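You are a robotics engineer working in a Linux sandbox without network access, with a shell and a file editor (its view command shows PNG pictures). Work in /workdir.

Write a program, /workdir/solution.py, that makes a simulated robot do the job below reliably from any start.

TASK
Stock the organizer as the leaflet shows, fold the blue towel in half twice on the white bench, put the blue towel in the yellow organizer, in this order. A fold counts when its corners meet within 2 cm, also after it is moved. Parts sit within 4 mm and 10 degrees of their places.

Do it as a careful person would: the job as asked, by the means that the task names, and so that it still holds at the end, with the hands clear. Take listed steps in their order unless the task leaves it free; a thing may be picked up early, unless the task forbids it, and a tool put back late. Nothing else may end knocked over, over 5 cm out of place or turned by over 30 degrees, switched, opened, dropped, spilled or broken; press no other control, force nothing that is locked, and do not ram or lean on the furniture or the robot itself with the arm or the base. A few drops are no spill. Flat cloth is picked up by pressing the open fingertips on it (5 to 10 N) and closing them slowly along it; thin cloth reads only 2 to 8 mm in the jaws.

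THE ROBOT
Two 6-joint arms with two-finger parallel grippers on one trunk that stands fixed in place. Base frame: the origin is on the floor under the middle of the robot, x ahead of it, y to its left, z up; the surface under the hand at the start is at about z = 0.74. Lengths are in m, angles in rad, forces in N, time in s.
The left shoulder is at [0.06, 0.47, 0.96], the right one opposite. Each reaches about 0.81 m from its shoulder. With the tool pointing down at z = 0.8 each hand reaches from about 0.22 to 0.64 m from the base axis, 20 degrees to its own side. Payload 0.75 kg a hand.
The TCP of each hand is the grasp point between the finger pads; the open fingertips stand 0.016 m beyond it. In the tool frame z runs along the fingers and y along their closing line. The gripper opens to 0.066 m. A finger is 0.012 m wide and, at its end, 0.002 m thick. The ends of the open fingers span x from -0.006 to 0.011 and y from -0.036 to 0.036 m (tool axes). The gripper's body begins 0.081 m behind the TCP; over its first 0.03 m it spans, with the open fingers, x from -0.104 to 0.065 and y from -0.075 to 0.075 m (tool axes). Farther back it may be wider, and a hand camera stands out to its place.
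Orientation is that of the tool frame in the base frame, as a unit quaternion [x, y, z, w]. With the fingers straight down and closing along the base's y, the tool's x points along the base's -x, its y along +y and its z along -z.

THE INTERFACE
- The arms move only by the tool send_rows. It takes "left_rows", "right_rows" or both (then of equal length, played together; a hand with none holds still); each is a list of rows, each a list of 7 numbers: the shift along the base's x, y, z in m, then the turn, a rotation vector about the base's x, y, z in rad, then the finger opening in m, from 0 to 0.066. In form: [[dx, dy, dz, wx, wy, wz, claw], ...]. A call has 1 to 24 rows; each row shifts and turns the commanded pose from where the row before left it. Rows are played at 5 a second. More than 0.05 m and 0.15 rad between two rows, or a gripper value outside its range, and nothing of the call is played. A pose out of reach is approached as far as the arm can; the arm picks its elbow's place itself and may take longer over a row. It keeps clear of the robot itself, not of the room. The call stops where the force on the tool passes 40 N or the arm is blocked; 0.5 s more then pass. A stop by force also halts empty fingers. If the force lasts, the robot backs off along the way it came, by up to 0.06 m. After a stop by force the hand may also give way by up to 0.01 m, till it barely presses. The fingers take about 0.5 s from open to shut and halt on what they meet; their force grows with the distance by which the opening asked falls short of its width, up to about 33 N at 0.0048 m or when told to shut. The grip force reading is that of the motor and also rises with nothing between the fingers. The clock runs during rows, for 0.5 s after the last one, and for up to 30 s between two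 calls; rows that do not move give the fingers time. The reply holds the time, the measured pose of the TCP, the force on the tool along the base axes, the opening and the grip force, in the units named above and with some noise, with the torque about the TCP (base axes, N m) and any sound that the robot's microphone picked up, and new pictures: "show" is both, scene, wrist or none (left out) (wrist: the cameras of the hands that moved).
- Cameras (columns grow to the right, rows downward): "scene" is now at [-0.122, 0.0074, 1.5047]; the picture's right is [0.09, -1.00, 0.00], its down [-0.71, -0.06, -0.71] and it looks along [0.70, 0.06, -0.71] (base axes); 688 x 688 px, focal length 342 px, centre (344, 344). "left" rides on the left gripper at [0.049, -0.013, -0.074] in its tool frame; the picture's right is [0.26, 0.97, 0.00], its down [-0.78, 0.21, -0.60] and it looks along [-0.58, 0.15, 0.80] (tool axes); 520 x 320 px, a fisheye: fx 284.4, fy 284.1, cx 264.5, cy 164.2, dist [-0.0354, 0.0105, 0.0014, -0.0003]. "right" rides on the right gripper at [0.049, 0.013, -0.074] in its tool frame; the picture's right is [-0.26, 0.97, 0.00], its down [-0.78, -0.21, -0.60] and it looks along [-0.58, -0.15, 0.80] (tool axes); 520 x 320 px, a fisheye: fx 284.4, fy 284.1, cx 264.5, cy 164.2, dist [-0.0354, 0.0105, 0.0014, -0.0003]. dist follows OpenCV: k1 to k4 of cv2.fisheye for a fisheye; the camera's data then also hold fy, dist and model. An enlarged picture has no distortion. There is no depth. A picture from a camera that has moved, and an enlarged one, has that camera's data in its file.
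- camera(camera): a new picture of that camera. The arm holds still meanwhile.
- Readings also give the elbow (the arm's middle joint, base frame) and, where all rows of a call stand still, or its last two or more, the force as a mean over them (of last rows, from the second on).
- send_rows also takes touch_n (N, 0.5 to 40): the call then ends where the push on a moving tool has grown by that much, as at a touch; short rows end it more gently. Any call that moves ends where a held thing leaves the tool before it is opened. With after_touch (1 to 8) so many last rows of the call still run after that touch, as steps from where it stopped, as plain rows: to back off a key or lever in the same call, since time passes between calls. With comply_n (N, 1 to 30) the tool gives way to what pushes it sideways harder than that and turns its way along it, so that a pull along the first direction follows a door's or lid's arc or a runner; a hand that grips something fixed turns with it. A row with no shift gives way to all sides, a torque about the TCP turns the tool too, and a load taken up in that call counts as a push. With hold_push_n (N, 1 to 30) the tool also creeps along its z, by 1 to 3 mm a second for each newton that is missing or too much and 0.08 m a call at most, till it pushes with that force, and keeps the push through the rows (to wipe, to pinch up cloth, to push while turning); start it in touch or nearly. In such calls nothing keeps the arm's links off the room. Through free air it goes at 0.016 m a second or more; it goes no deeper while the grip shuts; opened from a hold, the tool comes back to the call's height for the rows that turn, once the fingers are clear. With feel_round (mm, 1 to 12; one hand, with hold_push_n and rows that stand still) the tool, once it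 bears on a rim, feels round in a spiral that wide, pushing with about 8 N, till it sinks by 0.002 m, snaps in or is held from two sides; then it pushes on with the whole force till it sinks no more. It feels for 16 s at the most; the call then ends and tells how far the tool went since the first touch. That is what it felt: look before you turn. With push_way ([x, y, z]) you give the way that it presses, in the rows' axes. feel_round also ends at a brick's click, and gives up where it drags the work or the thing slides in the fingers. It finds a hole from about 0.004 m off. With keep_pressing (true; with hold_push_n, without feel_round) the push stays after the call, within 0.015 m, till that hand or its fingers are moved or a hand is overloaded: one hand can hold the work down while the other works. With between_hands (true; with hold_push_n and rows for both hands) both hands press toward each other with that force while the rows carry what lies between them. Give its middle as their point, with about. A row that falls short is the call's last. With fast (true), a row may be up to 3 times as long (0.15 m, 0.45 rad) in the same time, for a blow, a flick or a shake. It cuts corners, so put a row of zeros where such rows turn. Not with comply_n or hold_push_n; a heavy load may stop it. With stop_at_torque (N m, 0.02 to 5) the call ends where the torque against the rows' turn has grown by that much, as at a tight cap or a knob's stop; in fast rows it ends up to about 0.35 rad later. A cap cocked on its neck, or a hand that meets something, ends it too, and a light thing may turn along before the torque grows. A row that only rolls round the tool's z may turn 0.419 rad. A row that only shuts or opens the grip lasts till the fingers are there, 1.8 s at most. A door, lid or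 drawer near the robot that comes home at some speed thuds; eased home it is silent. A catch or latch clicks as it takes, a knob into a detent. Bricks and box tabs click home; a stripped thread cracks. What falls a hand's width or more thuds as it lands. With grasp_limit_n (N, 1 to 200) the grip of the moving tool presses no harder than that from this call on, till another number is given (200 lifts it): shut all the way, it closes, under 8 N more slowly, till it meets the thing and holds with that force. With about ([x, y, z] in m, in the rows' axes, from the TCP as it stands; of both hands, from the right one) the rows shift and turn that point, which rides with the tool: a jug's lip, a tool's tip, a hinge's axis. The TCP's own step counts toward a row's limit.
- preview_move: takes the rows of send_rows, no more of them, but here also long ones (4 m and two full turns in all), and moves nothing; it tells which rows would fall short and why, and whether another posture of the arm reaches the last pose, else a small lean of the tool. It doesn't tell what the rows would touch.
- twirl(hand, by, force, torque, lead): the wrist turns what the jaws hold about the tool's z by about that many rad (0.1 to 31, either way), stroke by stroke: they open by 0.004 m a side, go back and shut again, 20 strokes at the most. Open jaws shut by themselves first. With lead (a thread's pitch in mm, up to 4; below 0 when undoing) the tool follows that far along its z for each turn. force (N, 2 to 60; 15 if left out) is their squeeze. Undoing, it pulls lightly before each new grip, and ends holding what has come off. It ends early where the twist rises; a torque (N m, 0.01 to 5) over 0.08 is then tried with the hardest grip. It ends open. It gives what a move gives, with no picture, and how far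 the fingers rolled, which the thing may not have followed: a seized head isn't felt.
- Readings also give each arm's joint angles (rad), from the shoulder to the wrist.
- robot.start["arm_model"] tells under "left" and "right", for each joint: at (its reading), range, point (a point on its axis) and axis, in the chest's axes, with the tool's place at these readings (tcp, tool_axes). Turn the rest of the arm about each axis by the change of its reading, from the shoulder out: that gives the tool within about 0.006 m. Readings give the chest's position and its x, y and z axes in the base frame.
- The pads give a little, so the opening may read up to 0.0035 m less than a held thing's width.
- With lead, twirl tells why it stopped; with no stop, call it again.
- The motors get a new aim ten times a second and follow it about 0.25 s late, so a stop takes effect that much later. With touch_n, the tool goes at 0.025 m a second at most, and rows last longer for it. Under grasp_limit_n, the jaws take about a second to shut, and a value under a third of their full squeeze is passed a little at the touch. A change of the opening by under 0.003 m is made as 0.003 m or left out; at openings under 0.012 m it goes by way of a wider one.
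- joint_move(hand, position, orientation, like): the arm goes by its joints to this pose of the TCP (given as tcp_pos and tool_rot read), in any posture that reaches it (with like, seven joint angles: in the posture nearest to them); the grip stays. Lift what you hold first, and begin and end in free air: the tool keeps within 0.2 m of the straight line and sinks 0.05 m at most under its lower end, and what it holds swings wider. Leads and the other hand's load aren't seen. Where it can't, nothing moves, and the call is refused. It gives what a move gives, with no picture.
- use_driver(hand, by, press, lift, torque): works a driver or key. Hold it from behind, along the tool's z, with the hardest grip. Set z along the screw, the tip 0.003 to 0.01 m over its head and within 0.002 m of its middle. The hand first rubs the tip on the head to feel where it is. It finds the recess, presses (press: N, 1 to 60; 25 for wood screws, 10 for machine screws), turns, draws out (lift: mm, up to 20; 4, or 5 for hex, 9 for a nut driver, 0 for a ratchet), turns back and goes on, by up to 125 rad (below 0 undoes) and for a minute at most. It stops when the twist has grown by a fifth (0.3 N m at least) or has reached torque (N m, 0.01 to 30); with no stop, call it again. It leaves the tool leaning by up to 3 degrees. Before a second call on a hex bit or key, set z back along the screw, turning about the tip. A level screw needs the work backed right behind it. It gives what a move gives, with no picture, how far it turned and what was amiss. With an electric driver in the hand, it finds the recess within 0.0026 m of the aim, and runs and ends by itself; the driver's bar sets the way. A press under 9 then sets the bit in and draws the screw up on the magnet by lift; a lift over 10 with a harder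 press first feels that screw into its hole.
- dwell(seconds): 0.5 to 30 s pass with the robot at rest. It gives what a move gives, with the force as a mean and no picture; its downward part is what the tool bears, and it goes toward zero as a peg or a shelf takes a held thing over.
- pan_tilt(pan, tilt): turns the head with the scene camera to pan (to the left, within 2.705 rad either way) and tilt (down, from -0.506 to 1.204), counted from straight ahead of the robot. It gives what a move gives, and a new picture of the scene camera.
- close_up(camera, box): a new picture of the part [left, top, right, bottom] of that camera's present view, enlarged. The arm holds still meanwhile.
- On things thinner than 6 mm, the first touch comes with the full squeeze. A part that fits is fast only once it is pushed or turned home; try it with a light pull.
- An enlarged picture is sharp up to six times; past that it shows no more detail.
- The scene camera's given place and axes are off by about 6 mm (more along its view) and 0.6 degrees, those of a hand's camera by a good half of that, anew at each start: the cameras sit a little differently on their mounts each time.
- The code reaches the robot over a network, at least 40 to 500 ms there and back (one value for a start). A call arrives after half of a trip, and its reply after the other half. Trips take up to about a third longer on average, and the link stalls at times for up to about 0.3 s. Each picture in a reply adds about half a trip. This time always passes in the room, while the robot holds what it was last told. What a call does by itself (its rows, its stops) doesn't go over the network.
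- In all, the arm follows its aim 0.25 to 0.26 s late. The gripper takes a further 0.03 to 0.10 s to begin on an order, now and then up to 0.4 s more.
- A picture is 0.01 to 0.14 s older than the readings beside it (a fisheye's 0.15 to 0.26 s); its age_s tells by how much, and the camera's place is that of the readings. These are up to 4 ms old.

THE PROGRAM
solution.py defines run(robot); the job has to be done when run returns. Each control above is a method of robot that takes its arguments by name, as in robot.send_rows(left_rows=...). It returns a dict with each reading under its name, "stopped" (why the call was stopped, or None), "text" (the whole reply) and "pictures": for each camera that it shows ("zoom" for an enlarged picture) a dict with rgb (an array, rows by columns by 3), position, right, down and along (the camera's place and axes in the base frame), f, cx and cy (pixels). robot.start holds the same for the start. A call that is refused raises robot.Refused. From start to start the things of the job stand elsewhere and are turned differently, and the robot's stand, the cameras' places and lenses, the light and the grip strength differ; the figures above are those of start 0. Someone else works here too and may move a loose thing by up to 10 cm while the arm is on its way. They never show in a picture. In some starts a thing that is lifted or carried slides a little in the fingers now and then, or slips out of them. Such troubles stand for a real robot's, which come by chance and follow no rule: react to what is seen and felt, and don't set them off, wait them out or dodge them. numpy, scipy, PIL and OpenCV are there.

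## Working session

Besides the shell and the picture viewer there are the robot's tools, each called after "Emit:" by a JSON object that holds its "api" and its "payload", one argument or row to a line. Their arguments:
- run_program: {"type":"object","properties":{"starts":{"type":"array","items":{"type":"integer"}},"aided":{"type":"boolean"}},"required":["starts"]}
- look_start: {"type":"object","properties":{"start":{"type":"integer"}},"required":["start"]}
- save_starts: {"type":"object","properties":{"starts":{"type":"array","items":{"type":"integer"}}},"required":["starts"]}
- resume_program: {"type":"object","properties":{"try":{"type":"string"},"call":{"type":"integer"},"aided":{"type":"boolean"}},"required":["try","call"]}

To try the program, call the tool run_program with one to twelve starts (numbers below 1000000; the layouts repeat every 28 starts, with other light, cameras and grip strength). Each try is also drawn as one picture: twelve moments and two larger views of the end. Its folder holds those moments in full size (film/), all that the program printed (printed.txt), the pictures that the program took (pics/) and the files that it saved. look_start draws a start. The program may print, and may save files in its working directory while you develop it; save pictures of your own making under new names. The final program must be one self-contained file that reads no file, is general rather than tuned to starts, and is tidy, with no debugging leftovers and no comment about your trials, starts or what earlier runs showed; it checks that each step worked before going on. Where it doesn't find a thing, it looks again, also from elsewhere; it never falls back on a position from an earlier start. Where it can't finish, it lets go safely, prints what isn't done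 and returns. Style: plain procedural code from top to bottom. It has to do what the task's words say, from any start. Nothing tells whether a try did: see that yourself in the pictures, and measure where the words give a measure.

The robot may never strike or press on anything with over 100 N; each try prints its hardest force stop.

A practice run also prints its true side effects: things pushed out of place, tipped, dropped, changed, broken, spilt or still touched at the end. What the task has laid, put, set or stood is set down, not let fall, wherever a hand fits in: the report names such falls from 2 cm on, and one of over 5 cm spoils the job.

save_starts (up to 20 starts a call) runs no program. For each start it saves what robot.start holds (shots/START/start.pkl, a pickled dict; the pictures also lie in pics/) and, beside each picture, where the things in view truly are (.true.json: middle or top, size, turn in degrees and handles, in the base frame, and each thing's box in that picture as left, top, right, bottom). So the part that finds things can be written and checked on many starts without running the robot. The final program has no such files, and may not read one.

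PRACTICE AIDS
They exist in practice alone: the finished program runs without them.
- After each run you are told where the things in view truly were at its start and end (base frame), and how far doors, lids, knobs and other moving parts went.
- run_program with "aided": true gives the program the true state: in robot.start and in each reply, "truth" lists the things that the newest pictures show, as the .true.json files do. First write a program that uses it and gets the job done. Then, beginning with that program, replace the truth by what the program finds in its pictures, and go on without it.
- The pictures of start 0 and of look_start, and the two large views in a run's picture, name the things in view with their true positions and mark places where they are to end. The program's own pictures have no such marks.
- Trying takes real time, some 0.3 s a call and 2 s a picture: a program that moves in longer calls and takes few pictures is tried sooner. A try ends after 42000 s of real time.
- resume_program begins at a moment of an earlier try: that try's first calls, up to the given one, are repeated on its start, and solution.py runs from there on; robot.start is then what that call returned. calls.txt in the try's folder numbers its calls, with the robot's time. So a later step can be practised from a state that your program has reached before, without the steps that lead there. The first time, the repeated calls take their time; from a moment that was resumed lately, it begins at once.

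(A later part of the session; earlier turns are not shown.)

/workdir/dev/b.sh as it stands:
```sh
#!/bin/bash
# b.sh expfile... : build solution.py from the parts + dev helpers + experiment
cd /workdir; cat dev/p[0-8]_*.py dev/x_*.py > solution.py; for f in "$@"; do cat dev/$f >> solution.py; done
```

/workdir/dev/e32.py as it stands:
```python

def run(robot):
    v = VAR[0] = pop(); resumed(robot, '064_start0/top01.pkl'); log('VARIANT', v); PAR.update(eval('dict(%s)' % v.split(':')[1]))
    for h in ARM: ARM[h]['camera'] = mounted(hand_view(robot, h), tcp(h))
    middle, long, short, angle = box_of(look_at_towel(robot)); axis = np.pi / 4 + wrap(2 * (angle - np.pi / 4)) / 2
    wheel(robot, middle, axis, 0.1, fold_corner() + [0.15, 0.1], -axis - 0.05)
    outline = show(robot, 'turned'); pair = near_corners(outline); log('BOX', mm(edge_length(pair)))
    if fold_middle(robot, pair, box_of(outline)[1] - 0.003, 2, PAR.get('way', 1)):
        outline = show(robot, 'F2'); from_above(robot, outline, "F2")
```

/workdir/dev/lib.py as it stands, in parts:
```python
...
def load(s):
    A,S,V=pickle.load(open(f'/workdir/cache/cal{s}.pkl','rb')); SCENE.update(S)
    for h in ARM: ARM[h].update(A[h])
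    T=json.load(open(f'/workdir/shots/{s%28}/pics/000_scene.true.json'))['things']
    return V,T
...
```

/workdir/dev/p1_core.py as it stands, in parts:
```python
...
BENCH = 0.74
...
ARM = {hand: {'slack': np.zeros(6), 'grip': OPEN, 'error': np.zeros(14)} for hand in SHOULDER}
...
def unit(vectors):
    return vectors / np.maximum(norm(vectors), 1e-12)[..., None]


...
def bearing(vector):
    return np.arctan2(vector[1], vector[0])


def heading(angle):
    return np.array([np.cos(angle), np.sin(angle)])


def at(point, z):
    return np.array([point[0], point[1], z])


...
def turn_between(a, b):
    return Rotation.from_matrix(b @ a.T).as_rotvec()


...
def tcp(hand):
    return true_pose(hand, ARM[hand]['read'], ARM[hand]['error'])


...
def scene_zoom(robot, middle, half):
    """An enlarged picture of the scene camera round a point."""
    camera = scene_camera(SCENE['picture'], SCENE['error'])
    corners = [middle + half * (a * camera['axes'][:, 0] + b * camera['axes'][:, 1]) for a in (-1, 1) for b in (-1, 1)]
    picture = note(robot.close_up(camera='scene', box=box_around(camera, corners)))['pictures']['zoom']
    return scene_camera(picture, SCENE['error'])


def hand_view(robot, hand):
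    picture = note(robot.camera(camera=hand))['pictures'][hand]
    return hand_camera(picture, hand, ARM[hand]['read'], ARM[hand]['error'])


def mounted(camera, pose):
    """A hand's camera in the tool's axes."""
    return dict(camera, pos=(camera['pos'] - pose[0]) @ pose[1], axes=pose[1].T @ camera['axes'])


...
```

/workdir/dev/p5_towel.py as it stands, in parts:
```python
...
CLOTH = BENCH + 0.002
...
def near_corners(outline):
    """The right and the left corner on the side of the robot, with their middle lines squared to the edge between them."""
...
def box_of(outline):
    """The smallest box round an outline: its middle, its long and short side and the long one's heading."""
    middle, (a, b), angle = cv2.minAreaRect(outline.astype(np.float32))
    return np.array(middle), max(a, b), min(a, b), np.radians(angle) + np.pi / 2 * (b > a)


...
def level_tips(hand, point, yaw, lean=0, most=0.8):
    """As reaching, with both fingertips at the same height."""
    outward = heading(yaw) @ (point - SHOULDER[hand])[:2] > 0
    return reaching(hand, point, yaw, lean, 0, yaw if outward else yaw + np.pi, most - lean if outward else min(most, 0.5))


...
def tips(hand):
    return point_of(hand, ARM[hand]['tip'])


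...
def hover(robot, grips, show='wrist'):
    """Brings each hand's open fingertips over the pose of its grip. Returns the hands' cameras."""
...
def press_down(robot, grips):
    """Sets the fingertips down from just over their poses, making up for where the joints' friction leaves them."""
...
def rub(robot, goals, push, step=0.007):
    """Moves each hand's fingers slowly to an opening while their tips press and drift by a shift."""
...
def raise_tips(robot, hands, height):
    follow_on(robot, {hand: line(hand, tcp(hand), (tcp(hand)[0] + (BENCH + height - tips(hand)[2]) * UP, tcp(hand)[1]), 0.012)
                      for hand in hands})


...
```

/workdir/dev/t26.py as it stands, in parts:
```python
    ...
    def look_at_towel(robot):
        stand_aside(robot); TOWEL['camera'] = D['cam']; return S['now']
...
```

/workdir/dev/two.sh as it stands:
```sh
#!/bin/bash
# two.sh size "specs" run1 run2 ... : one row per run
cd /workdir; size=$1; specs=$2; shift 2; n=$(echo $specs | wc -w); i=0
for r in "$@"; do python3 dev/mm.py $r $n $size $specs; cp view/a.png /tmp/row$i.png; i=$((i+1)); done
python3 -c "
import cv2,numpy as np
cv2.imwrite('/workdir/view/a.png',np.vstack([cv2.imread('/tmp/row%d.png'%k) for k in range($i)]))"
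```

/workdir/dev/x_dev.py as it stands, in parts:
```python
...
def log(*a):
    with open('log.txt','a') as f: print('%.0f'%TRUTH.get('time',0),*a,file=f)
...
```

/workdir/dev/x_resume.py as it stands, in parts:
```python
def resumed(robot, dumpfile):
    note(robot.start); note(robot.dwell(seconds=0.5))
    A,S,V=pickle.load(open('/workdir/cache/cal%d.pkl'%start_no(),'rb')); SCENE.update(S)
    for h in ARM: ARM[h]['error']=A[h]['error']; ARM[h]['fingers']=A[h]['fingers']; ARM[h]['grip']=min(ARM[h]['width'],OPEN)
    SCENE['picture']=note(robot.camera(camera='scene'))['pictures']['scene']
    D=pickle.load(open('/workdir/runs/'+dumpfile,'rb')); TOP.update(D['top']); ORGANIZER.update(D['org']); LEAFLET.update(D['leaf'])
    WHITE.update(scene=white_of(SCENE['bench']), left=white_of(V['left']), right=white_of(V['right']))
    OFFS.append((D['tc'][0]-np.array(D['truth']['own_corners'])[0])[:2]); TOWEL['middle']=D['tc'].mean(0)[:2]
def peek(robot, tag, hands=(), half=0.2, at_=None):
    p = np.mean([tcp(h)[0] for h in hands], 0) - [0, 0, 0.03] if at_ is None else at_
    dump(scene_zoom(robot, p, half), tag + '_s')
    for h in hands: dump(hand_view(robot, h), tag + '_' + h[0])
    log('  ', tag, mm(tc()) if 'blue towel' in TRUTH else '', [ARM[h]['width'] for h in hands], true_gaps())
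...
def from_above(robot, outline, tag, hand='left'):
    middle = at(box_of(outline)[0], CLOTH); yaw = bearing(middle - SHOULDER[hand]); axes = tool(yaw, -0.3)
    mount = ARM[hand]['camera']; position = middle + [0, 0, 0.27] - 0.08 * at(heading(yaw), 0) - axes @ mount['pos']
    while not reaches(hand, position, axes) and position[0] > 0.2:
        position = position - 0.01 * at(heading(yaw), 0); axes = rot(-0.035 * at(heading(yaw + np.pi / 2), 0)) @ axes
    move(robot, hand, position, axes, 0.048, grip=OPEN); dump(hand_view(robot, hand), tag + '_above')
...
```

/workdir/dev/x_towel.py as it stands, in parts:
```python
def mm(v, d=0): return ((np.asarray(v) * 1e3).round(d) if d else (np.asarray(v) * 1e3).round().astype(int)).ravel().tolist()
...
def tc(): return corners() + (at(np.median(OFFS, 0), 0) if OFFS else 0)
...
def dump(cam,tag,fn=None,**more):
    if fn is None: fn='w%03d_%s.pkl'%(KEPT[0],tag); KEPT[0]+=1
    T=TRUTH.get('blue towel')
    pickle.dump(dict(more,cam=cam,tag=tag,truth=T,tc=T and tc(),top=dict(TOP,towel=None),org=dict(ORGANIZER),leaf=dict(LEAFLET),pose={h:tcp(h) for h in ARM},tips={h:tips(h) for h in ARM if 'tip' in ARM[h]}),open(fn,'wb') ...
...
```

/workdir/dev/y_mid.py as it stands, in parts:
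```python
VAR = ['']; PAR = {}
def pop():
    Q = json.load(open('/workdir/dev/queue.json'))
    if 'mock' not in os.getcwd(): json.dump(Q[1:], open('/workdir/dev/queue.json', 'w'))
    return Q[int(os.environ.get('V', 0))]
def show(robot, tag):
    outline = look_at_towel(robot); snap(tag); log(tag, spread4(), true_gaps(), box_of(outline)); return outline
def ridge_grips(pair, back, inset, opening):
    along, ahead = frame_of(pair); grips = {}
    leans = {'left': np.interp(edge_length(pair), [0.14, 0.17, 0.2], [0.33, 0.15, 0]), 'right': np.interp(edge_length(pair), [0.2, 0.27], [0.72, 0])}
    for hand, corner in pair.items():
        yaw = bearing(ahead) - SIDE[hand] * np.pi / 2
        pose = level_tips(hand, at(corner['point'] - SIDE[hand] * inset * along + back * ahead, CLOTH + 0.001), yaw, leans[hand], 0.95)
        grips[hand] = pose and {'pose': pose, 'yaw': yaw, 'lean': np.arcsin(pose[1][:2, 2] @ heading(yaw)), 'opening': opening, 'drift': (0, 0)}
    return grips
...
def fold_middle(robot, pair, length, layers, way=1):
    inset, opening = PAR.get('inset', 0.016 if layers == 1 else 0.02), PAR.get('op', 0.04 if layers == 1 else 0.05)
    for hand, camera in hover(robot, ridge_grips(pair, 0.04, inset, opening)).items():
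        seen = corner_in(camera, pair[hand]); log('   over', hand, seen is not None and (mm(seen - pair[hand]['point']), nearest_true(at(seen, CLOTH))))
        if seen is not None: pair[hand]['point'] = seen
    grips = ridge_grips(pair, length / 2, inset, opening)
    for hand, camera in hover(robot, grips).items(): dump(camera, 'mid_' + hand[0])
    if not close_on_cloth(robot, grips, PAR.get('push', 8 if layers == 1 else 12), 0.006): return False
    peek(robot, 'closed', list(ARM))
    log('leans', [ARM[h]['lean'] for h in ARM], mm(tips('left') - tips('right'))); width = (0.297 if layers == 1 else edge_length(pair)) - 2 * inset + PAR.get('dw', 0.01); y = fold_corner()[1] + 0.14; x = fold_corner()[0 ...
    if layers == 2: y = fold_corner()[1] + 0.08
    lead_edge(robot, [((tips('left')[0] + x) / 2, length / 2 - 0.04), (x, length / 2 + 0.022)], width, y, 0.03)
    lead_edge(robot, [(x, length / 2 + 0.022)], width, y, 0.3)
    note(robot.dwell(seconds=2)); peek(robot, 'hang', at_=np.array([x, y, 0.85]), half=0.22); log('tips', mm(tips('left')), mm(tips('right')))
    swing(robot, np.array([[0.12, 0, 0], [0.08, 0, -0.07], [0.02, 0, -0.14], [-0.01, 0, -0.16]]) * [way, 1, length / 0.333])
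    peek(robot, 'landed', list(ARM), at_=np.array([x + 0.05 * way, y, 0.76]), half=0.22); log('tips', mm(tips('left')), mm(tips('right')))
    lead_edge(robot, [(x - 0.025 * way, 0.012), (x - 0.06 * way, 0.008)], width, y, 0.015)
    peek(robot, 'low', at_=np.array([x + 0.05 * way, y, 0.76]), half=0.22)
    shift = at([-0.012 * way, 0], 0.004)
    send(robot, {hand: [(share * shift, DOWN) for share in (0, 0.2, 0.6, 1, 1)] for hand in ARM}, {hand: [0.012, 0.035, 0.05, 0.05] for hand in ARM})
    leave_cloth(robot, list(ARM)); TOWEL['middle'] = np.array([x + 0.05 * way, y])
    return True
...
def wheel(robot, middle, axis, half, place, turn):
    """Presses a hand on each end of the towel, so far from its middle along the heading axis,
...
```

```bash
cd /workdir; for r in 066; do tail -n +2 runs/${r}_start0/log.txt | cut -c1-200; done; rm view/a.png; python3 dev/mm.py 066 3 380 0:0 0:closed_s 0:closed_l 0:hang_s 0:landed_s 0:F2_above
```

```text
193    wheel (np.float64(0.05200796565480892), np.float64(-0.04222122328989819), np.float64(0.7431769401075501)) 1.5285751035049984 -1.5785751035049984
202     down ([1, -1, -3], [-7, -14, -1]) ([2, 0, -2], [9, -4, -4])
207    wheeled ([3, 0, -1], array([ 5. , -5.1, 13.3])) ([17, 1, -2], array([ -2.4, -15.9,  16.7]))
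214 TOP 0 turned 0.51 [600, 178, 743, 311, 210, 742, 303, 203, 741, 596, 178, 741]
214 turned MAX 298 1-2[8,7,1] 0-3[4,0,2] (array([0.4423, 0.1135]), 0.30568838119506836, 0.1659635603427887, np.float64(3.0230895750903737))
214 BOX [161]
221    over left ([-1, 1], 'c1[0,-1,0]')
221    over right ([-4, 15], 'c2[18,137,-1]')
227     down ([3, -1, -1], [-8, -11, 3]) ([2, 1, 0], [11, -7, 0])
233     closed ('left', 0.002, 'c0[127,0,2]') ('right', 0.0025, 'c0[146,93,2]')
233    closed [587, 158, 744, 344, 212, 742, 336, 206, 741, 605, 141, 748] [0.002, 0.0025] 3-0[18,-17,4] 1-2[8,6,1]
233 leans [np.float64(0.28000000000000014), np.float64(0.7200000000000005)] [19, 93, 0]
240    hang [375, 163, 785, 349, 154, 787, 362, 119, 767, 381, 81, 745] [] 1-0[-26,-9,2] 0-2[13,44,18] 1-2[-13,35,20] 2-3[-19,38,22]
240 tips [351, 144, 915] [349, 37, 913]
242    landed [469, 167, 742, 450, 159, 741, 475, 120, 741, 482, 108, 764] [0.002, 0.0025] 3-0[13,-59,22] 0-1[19,8,1] 2-1[25,-39,0] 3-1[32,-51,23] 0-2[-6,47,1] 3-2[7,-12,23]
242 tips [350, 145, 776] [347, 37, 778]
246    low [418, 170, 744, 407, 167, 741, 430, 137, 741, 430, 113, 753] [] 3-0[12,-57,9] 0-1[11,3,3] 2-1[23,-30,0] 3-1[23,-54,12] 0-2[-12,33,3] 3-2[0,-24,12]
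254 TOP 1 F2 0.27 [418, 172, 743, 408, 168, 741, 430, 138, 741, 425, 118, 751]
254 F2 MAX 55 3-0[7,-54,8] 0-1[10,4,2] 2-1[22,-30,0] 3-1[17,-50,10] 0-2[-12,34,2] 3-2[-5,-20,10] (array([0.3606, 0.0883]), 0.17967770993709564, 0.16444161534309387, np.float64(1.4919734164312763))
```

View /workdir/view/a.png

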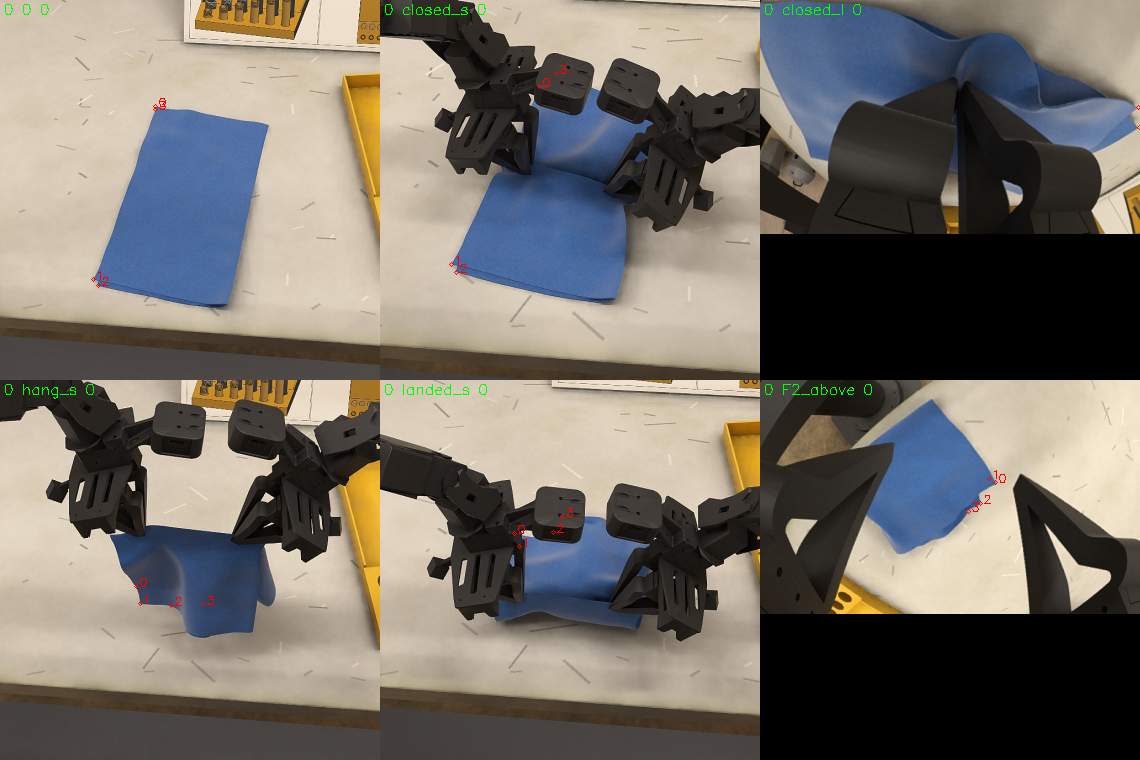

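```bash
cd /workdir
grep -n -E " 21[0-9]\.[0-9] s" runs/066_start0/calls.txt | head -5; python3 - <<'E'
s=open('/workdir/dev/y_mid.py').read()
s=s.replace("hover(robot, ridge_grips(pair, 0.04, inset, opening))","hover(robot, ridge_grips(pair, 0.02, 0.0, opening))")
s=s.replace("    peek(robot, 'closed', list(ARM))\n","    peek(robot, 'closed', list(ARM))\n    if PAR.get('only'): return False\n")
s=s.replace("PAR.get('push', 8 if layers == 1 else 12), 0.006)","PAR.get('push', 8 if layers == 1 else 12), PAR.get('step', 0.006))")
open('/workdir/dev/y_mid.py','w').write(s)
open('/workdir/dev/e33.py','w').write('''
def run(robot):
    v = VAR[0] = pop(); resumed(robot, '066_start0/top00.pkl'); log('VARIANT', v); PAR.update(eval('dict(%s)' % v.split(':')[1]))
    for h in ARM: ARM[h]['camera'] = mounted(hand_view(robot, h), tcp(h))
    outline = look_at_towel(robot); pair = near_corners(outline)
    if fold_middle(robot, pair, box_of(outline)[1] - 0.003, 2, PAR.get('way', 1)):
        outline = show(robot, 'F2'); from_above(robot, outline, "F2")
''')
E
echo '["a:way=-1,op=0.066,push=17,inset=0.016","a:way=1,op=0.05,push=20,inset=0.012,step=0.004"]' > dev/queue.json; dev/b.sh y_mid.py e33.py
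```

```text
99:99 213.5 s send_rows
100:100 213.8 s close_up
101:101 219.7 s send_rows
```

Emit:
{"api": "resume_program", "payload": {
  "try": "066_start0",
  "call": 99,
  "aided": true
}}

```text
start 0: the program ran to its end; ended at 261 s after 31 calls; force stops 0; side effects: none; picture: runs/067_start0/film.png
truly, at the start (base frame, m): yellow organizer middle [0.462, 0.026, 0.755], turned -81.0 degrees; brass pipe nipple middle [0.318, -0.196, 0.759], turned -177.0 degrees; brass pipe nipple middle [0.632, -0.241, 0.765], turned 127.0 degrees; brass pipe nipple middle [0.553, -0.187, 0.772], turned 106.0 degrees; brass pipe nipple middle [0.576, -0.286, 0.778], turned -31.0 degrees; brass pipe nipple middle [0.661, -0.173, 0.784], turned -54.0 degrees; brass pipe nipple middle [0.438, -0.279, 0.791], turned -87.0 degrees; black pipe nipple middle [0.552, -0.35, 0.759], turned -84.0 degrees; black pipe nipple middle [0.343, -0.355, 0.765], turned -179.0 degrees; black pipe nipple middle [0.451, -0.177, 0.772], turned -65.0 degrees; black pipe nipple middle [0.296, -0.277, 0.778], turned 66.0 degrees; black pipe nipple middle [0.35, -0.257, 0.784], turned 119.0 degrees; black pipe nipple middle [0.504, -0.215, 0.791], turned 176.0 degrees; blue towel middle [0.475, 0.37, 0.755], its own corners [[0.439, 0.372, 0.741], [0.402, 0.289, 0.764], [0.508, 0.244, 0.741], [0.585, 0.468, 0.741]], 36% lying open; white bench top [0.595, 0.215, 0.74], turned -90.0 degrees; yellow organizer top [0.516, 0.034, 0.744], turned -81.0 degrees
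truly, at the end (base frame, m): yellow organizer middle [0.509, -0.238, 0.755], turned -81.0 degrees; brass pipe nipple middle [0.318, -0.196, 0.759], turned -177.0 degrees; brass pipe nipple middle [0.654, -0.355, 0.765], turned 128.0 degrees; brass pipe nipple middle [0.58, -0.367, 0.772], turned 111.0 degrees; brass pipe nipple middle [0.601, -0.364, 0.778], turned -8.0 degrees; brass pipe nipple middle [0.694, -0.348, 0.784], turned -63.0 degrees; brass pipe nipple middle [0.456, -0.387, 0.791], turned -92.0 degrees; black pipe nipple middle [0.557, -0.373, 0.759], turned -83.0 degrees; black pipe nipple middle [0.341, -0.359, 0.765], turned 176.0 degrees; black pipe nipple middle [0.485, -0.386, 0.772], turned -69.0 degrees; black pipe nipple middle [0.296, -0.277, 0.778], turned 66.0 degrees; black pipe nipple middle [0.374, -0.403, 0.784], turned 113.0 degrees; black pipe nipple middle [0.532, -0.378, 0.791], turned 171.0 degrees; blue towel middle [0.433, 0.061, 0.749], its own corners [[0.384, 0.14, 0.741], [0.391, 0.173, 0.741], [0.357, 0.066, 0.741], [0.341, 0.09, 0.741]], 30% lying open; white bench top [0.595, 0.215, 0.74], turned -90.0 degrees; yellow organizer top [0.564, -0.229, 0.744], turned -81.0 degrees
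```

Emit:
{"api": "resume_program", "payload": {
  "try": "066_start0",
  "call": 99,
  "aided": true
}}

```text
start 0: the program ran to its end; ended at 265 s after 31 calls; force stops 0; side effects: none; picture: runs/068_start0/film.png
truly, at the start (base frame, m): yellow organizer middle [0.462, 0.026, 0.755], turned -81.0 degrees; brass pipe nipple middle [0.318, -0.196, 0.759], turned -177.0 degrees; brass pipe nipple middle [0.632, -0.241, 0.765], turned 127.0 degrees; brass pipe nipple middle [0.553, -0.187, 0.772], turned 106.0 degrees; brass pipe nipple middle [0.576, -0.286, 0.778], turned -31.0 degrees; brass pipe nipple middle [0.661, -0.173, 0.784], turned -54.0 degrees; brass pipe nipple middle [0.438, -0.279, 0.791], turned -87.0 degrees; black pipe nipple middle [0.552, -0.35, 0.759], turned -84.0 degrees; black pipe nipple middle [0.343, -0.355, 0.765], turned -179.0 degrees; black pipe nipple middle [0.451, -0.177, 0.772], turned -65.0 degrees; black pipe nipple middle [0.296, -0.277, 0.778], turned 66.0 degrees; black pipe nipple middle [0.35, -0.257, 0.784], turned 119.0 degrees; black pipe nipple middle [0.504, -0.215, 0.791], turned 176.0 degrees; blue towel middle [0.475, 0.37, 0.755], its own corners [[0.439, 0.372, 0.741], [0.402, 0.289, 0.764], [0.508, 0.244, 0.741], [0.585, 0.468, 0.741]], 36% lying open; white bench top [0.595, 0.215, 0.74], turned -90.0 degrees; yellow organizer top [0.516, 0.034, 0.744], turned -81.0 degrees
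truly, at the end (base frame, m): yellow organizer middle [0.509, -0.238, 0.755], turned -81.0 degrees; brass pipe nipple middle [0.318, -0.196, 0.759], turned -177.0 degrees; brass pipe nipple middle [0.654, -0.355, 0.765], turned 128.0 degrees; brass pipe nipple middle [0.58, -0.367, 0.772], turned 111.0 degrees; brass pipe nipple middle [0.601, -0.364, 0.778], turned -8.0 degrees; brass pipe nipple middle [0.694, -0.348, 0.784], turned -63.0 degrees; brass pipe nipple middle [0.456, -0.387, 0.791], turned -92.0 degrees; black pipe nipple middle [0.557, -0.373, 0.759], turned -83.0 degrees; black pipe nipple middle [0.341, -0.359, 0.765], turned 176.0 degrees; black pipe nipple middle [0.485, -0.386, 0.772], turned -69.0 degrees; black pipe nipple middle [0.296, -0.277, 0.778], turned 66.0 degrees; black pipe nipple middle [0.374, -0.403, 0.784], turned 113.0 degrees; black pipe nipple middle [0.532, -0.378, 0.791], turned 171.0 degrees; blue towel middle [0.357, 0.057, 0.751], its own corners [[0.4, 0.163, 0.743], [0.386, 0.166, 0.741], [0.458, 0.084, 0.741], [0.45, 0.075, 0.745]], 28% lying open; white bench top [0.595, 0.215, 0.74], turned -90.0 degrees; yellow organizer top [0.564, -0.229, 0.744], turned -81.0 degrees
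```

```bash
cd /workdir; for r in 067 068; do grep -E "over|closed|hang|F2 MAX|STOP|leans" runs/${r}_start0/log.txt | cut -c1-150; done; rm view/a.png; dev/two.sh 300 "0:closed_l 0:closed_r 0:hang_s 0:0" 067 068
```

```text
222    over left ([2, 13], 'c1[8,-7,0]')
222    over right ([-1, 15], 'c2[18,137,-1]')
231   STOP row 9 (left hand): the held thing left the tool; the commanded pose is  [2.9, -1.9, 2.4] [-2.9, -1.8, 0.7]
236     closed ('left', 0.0025, 'c1[-83,45,-4]') ('right', 0.003, 'c1[-77,135,-4]')
236    closed [597, 172, 743, 382, 217, 741, 359, 213, 741, 600, 169, 741] [0.0025, 0.003] 2-1[-23,-4,0] 0-3[-3,3,2]
236 leans [np.float64(0.25999999999999995), np.float64(0.7200000000000006)] [6, 90, 0]
244    hang [456, 134, 793, 419, 164, 802, 440, 80, 751, 462, 96, 768] [] 1-0[-37,30,9] 3-2[22,16,17] 0-3[-6,38,25]
257 F2 MAX 112 1-0[7,33,0] 3-0[-43,-50,0] 3-2[-16,24,0] (array([0.4435, 0.0579]), 0.20660901069641113, 0.19130218029022217, np.float64(1.4180347435068
222    over left ([1, 13], 'c1[9,-7,0]')
222    over right ([-1, 15], 'c2[18,137,-1]')
231   STOP row 10 (left hand): the held thing left the tool; the commanded pose is [-1.0, 0.5, 2.7] [-2.2, -0.9, 0.8]
240     closed ('left', 0.0022, 'c1[-115,34,0]') ('right', 0.0025, 'c1[-108,123,0]')
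240    closed [601, 182, 743, 354, 210, 742, 346, 206, 741, 603, 179, 741] [0.0022, 0.0025] 1-2[8,4,1] 0-3[-2,3,2]
240 leans [np.float64(0.2599999999999999), np.float64(0.7200000000000006)] [7, 89, -1]
248    hang [374, 151, 792, 338, 153, 794, 335, 78, 743, 387, 50, 741] [] 1-0[-36,2,2] 2-3[-52,28,2]
261 F2 MAX 111 0-1[14,-3,2] 3-2[-8,-9,4] (array([0.3755, 0.0655]), 0.18219000101089478, 0.1783408671617508, np.float64(1.756277540525159))
```

View /workdir/view/a.png

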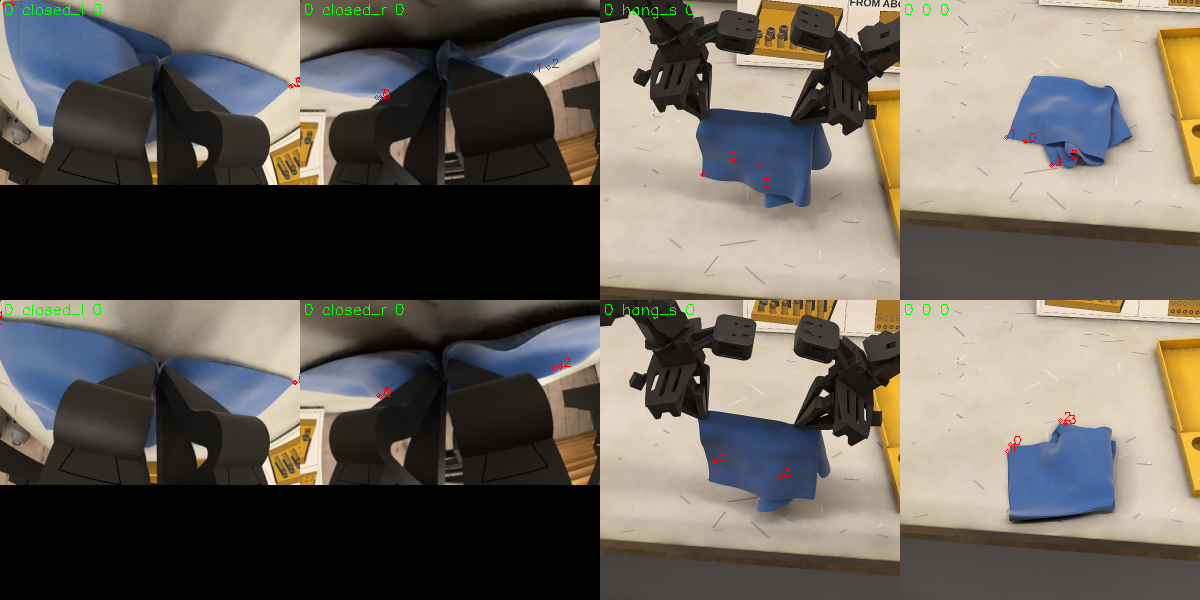

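```bash
cd /workdir; cat > dev/e34.py <<'E'

def run(robot):
    v = VAR[0] = pop(); resumed(robot, '066_start0/top00.pkl'); log('VARIANT', v); PAR.update(eval('dict(%s)' % v.split(':')[1]))
    for h in ARM: ARM[h]['camera'] = mounted(hand_view(robot, h), tcp(h))
    outline = look_at_towel(robot); T = tc(); a, b = T[1, :2], T[0, :2]; ahead = unit(b - a); yaw = bearing(ahead) - np.pi / 2
    op, lean = PAR['op'], PAR['lean']
    pose = level_tips('left', at((a + b) / 2 + PAR['inset'] * heading(yaw), CLOTH + 0.002), yaw, lean)
    grips = {'left': {'pose': pose, 'yaw': yaw, 'lean': lean, 'opening': op, 'drift': (0, 0)}}
    hover(robot, grips); press_down(robot, grips)
    for k, w in enumerate((0.8, 0.5, 0.25, 0)):
        rub(robot, {'left': (w * op, (0, 0))}, PAR['push'], 0.005); dump(hand_view(robot, 'left'), 'st%d' % k); scene_zoom(robot, tips('left'), 0.2)
        log('  stage', w, ARM['left']['width'], mm(tips('left') - at((a + b) / 2, BENCH)), mm(turn_between(pose[1], tcp('left')[1])), mm(tc() - T))
    raise_tips(robot, ['left'], 0.04); dump(hand_view(robot, 'left'), 'st4'); log(ARM['left']['width'])
E
echo '["a:op=0.05,push=8,inset=0.012,lean=0","a:op=0.066,push=6,inset=0.002,lean=0.3"]' > dev/queue.json; dev/b.sh y_mid.py e34.py
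```

```text
(no output)
```

Emit:
{"api": "resume_program", "payload": {
  "try": "066_start0",
  "call": 99,
  "aided": true
}}

```text
start 0: the program ran to its end; ended at 245 s after 22 calls; force stops 0; side effects: shop towel is still touched; picture: runs/069_start0/film.png
truly, at the start (base frame, m): yellow organizer middle [0.462, 0.026, 0.755], turned -81.0 degrees; brass pipe nipple middle [0.318, -0.196, 0.759], turned -177.0 degrees; brass pipe nipple middle [0.632, -0.241, 0.765], turned 127.0 degrees; brass pipe nipple middle [0.553, -0.187, 0.772], turned 106.0 degrees; brass pipe nipple middle [0.576, -0.286, 0.778], turned -31.0 degrees; brass pipe nipple middle [0.661, -0.173, 0.784], turned -54.0 degrees; brass pipe nipple middle [0.438, -0.279, 0.791], turned -87.0 degrees; black pipe nipple middle [0.552, -0.35, 0.759], turned -84.0 degrees; black pipe nipple middle [0.343, -0.355, 0.765], turned -179.0 degrees; black pipe nipple middle [0.451, -0.177, 0.772], turned -65.0 degrees; black pipe nipple middle [0.296, -0.277, 0.778], turned 66.0 degrees; black pipe nipple middle [0.35, -0.257, 0.784], turned 119.0 degrees; black pipe nipple middle [0.504, -0.215, 0.791], turned 176.0 degrees; blue towel middle [0.475, 0.37, 0.755], its own corners [[0.439, 0.372, 0.741], [0.402, 0.289, 0.764], [0.508, 0.244, 0.741], [0.585, 0.468, 0.741]], 36% lying open; white bench top [0.595, 0.215, 0.74], turned -90.0 degrees; yellow organizer top [0.516, 0.034, 0.744], turned -81.0 degrees
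truly, at the end (base frame, m): yellow organizer middle [0.509, -0.238, 0.755], turned -81.0 degrees; brass pipe nipple middle [0.318, -0.196, 0.759], turned -177.0 degrees; brass pipe nipple middle [0.654, -0.355, 0.765], turned 128.0 degrees; brass pipe nipple middle [0.58, -0.367, 0.772], turned 111.0 degrees; brass pipe nipple middle [0.601, -0.364, 0.778], turned -8.0 degrees; brass pipe nipple middle [0.694, -0.348, 0.784], turned -63.0 degrees; brass pipe nipple middle [0.456, -0.387, 0.791], turned -92.0 degrees; black pipe nipple middle [0.557, -0.373, 0.759], turned -83.0 degrees; black pipe nipple middle [0.341, -0.359, 0.765], turned 176.0 degrees; black pipe nipple middle [0.485, -0.386, 0.772], turned -69.0 degrees; black pipe nipple middle [0.296, -0.277, 0.778], turned 66.0 degrees; black pipe nipple middle [0.374, -0.403, 0.784], turned 113.0 degrees; black pipe nipple middle [0.532, -0.378, 0.791], turned 171.0 degrees; blue towel middle [0.438, 0.121, 0.746], its own corners [[0.57, 0.197, 0.741], [0.331, 0.225, 0.742], [0.319, 0.218, 0.741], [0.591, 0.175, 0.746]], 48% lying open; white bench top [0.595, 0.215, 0.74], turned -90.0 degrees; yellow organizer top [0.564, -0.229, 0.744], turned -81.0 degrees
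```

Emit:
{"api": "resume_program", "payload": {
  "try": "066_start0",
  "call": 99,
  "aided": true
}}

```text
start 0: the program ran to its end; ended at 247 s after 22 calls; force stops 0; side effects: shop towel is still touched; picture: runs/070_start0/film.png
truly, at the start (base frame, m): yellow organizer middle [0.462, 0.026, 0.755], turned -81.0 degrees; brass pipe nipple middle [0.318, -0.196, 0.759], turned -177.0 degrees; brass pipe nipple middle [0.632, -0.241, 0.765], turned 127.0 degrees; brass pipe nipple middle [0.553, -0.187, 0.772], turned 106.0 degrees; brass pipe nipple middle [0.576, -0.286, 0.778], turned -31.0 degrees; brass pipe nipple middle [0.661, -0.173, 0.784], turned -54.0 degrees; brass pipe nipple middle [0.438, -0.279, 0.791], turned -87.0 degrees; black pipe nipple middle [0.552, -0.35, 0.759], turned -84.0 degrees; black pipe nipple middle [0.343, -0.355, 0.765], turned -179.0 degrees; black pipe nipple middle [0.451, -0.177, 0.772], turned -65.0 degrees; black pipe nipple middle [0.296, -0.277, 0.778], turned 66.0 degrees; black pipe nipple middle [0.35, -0.257, 0.784], turned 119.0 degrees; black pipe nipple middle [0.504, -0.215, 0.791], turned 176.0 degrees; blue towel middle [0.475, 0.37, 0.755], its own corners [[0.439, 0.372, 0.741], [0.402, 0.289, 0.764], [0.508, 0.244, 0.741], [0.585, 0.468, 0.741]], 36% lying open; white bench top [0.595, 0.215, 0.74], turned -90.0 degrees; yellow organizer top [0.516, 0.034, 0.744], turned -81.0 degrees
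truly, at the end (base frame, m): yellow organizer middle [0.509, -0.238, 0.755], turned -81.0 degrees; brass pipe nipple middle [0.318, -0.196, 0.759], turned -177.0 degrees; brass pipe nipple middle [0.654, -0.355, 0.765], turned 128.0 degrees; brass pipe nipple middle [0.58, -0.367, 0.772], turned 111.0 degrees; brass pipe nipple middle [0.601, -0.364, 0.778], turned -8.0 degrees; brass pipe nipple middle [0.694, -0.348, 0.784], turned -63.0 degrees; brass pipe nipple middle [0.456, -0.387, 0.791], turned -92.0 degrees; black pipe nipple middle [0.557, -0.373, 0.759], turned -83.0 degrees; black pipe nipple middle [0.341, -0.359, 0.765], turned 176.0 degrees; black pipe nipple middle [0.485, -0.386, 0.772], turned -69.0 degrees; black pipe nipple middle [0.296, -0.277, 0.778], turned 66.0 degrees; black pipe nipple middle [0.374, -0.403, 0.784], turned 113.0 degrees; black pipe nipple middle [0.532, -0.378, 0.791], turned 171.0 degrees; blue towel middle [0.441, 0.12, 0.746], its own corners [[0.572, 0.194, 0.742], [0.337, 0.226, 0.742], [0.325, 0.221, 0.741], [0.597, 0.169, 0.746]], 49% lying open; white bench top [0.595, 0.215, 0.74], turned -90.0 degrees; yellow organizer top [0.564, -0.229, 0.744], turned -81.0 degrees
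```

```bash
cd /workdir; for r in 069 070; do tail -n +2 runs/${r}_start0/log.txt | cut -c1-150; done; rm view/a.png; python3 - <<'E'
import cv2,numpy as np,glob,pickle
R=[]
for r in ('069','070'):
    F=sorted(glob.glob(f'/workdir/runs/{r}_start0/w*_st?.pkl'))
    R.append(np.hstack([cv2.resize(pickle.load(open(f,'rb'))['cam']['rgb'][0:200,110:400,::-1],None,fx=1.0,fy=1.0) for f in F]))
cv2.imwrite('/workdir/view/a.png',np.vstack(R))
E
```

```text
224     down ([2, -2, -2], [-4, -12, -2])
227   stage 0.8 0.04 [2, -15, 2] [-5, -18, -2] [-4, 2, 0, 9, 2, 0, 10, 4, 0, -3, 0, 0]
231   stage 0.5 0.0253 [3, -17, 2] [-11, -26, 3] [-10, 3, 0, 18, 5, 0, 20, 7, 0, 2, -4, 1]
234   stage 0.25 0.011 [3, -18, 1] [-12, -24, 3] [-17, 8, -1, 26, 8, 0, 26, 10, 0, 3, -5, 4]
242   stage 0 0.0027 [2, -18, 1] [-9, -19, 3] [-15, 7, -1, 31, 10, 0, 28, 11, 0, 5, -7, 4]
244 0.0027
224     down ([3, -3, -2], [-6, -11, 6])
227   stage 0.8 0.053 [4, -8, 2] [-11, -15, 5] [0, -2, 0, 13, 4, 0, 14, 6, 0, 0, -3, 0]
231   stage 0.5 0.033 [7, -9, 2] [-18, -28, 2] [6, -8, 0, 26, 9, 0, 27, 10, 0, 6, -9, 0]
236   stage 0.25 0.016 [6, -10, 1] [-16, -25, -1] [0, -5, 1, 35, 12, 0, 35, 14, 0, 11, -13, 1]
244   stage 0 0.0022 [8, -10, 1] [-18, -31, 3] [-5, -3, 0, 39, 13, 0, 36, 15, 0, 11, -13, 3]
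246 0.0022
```

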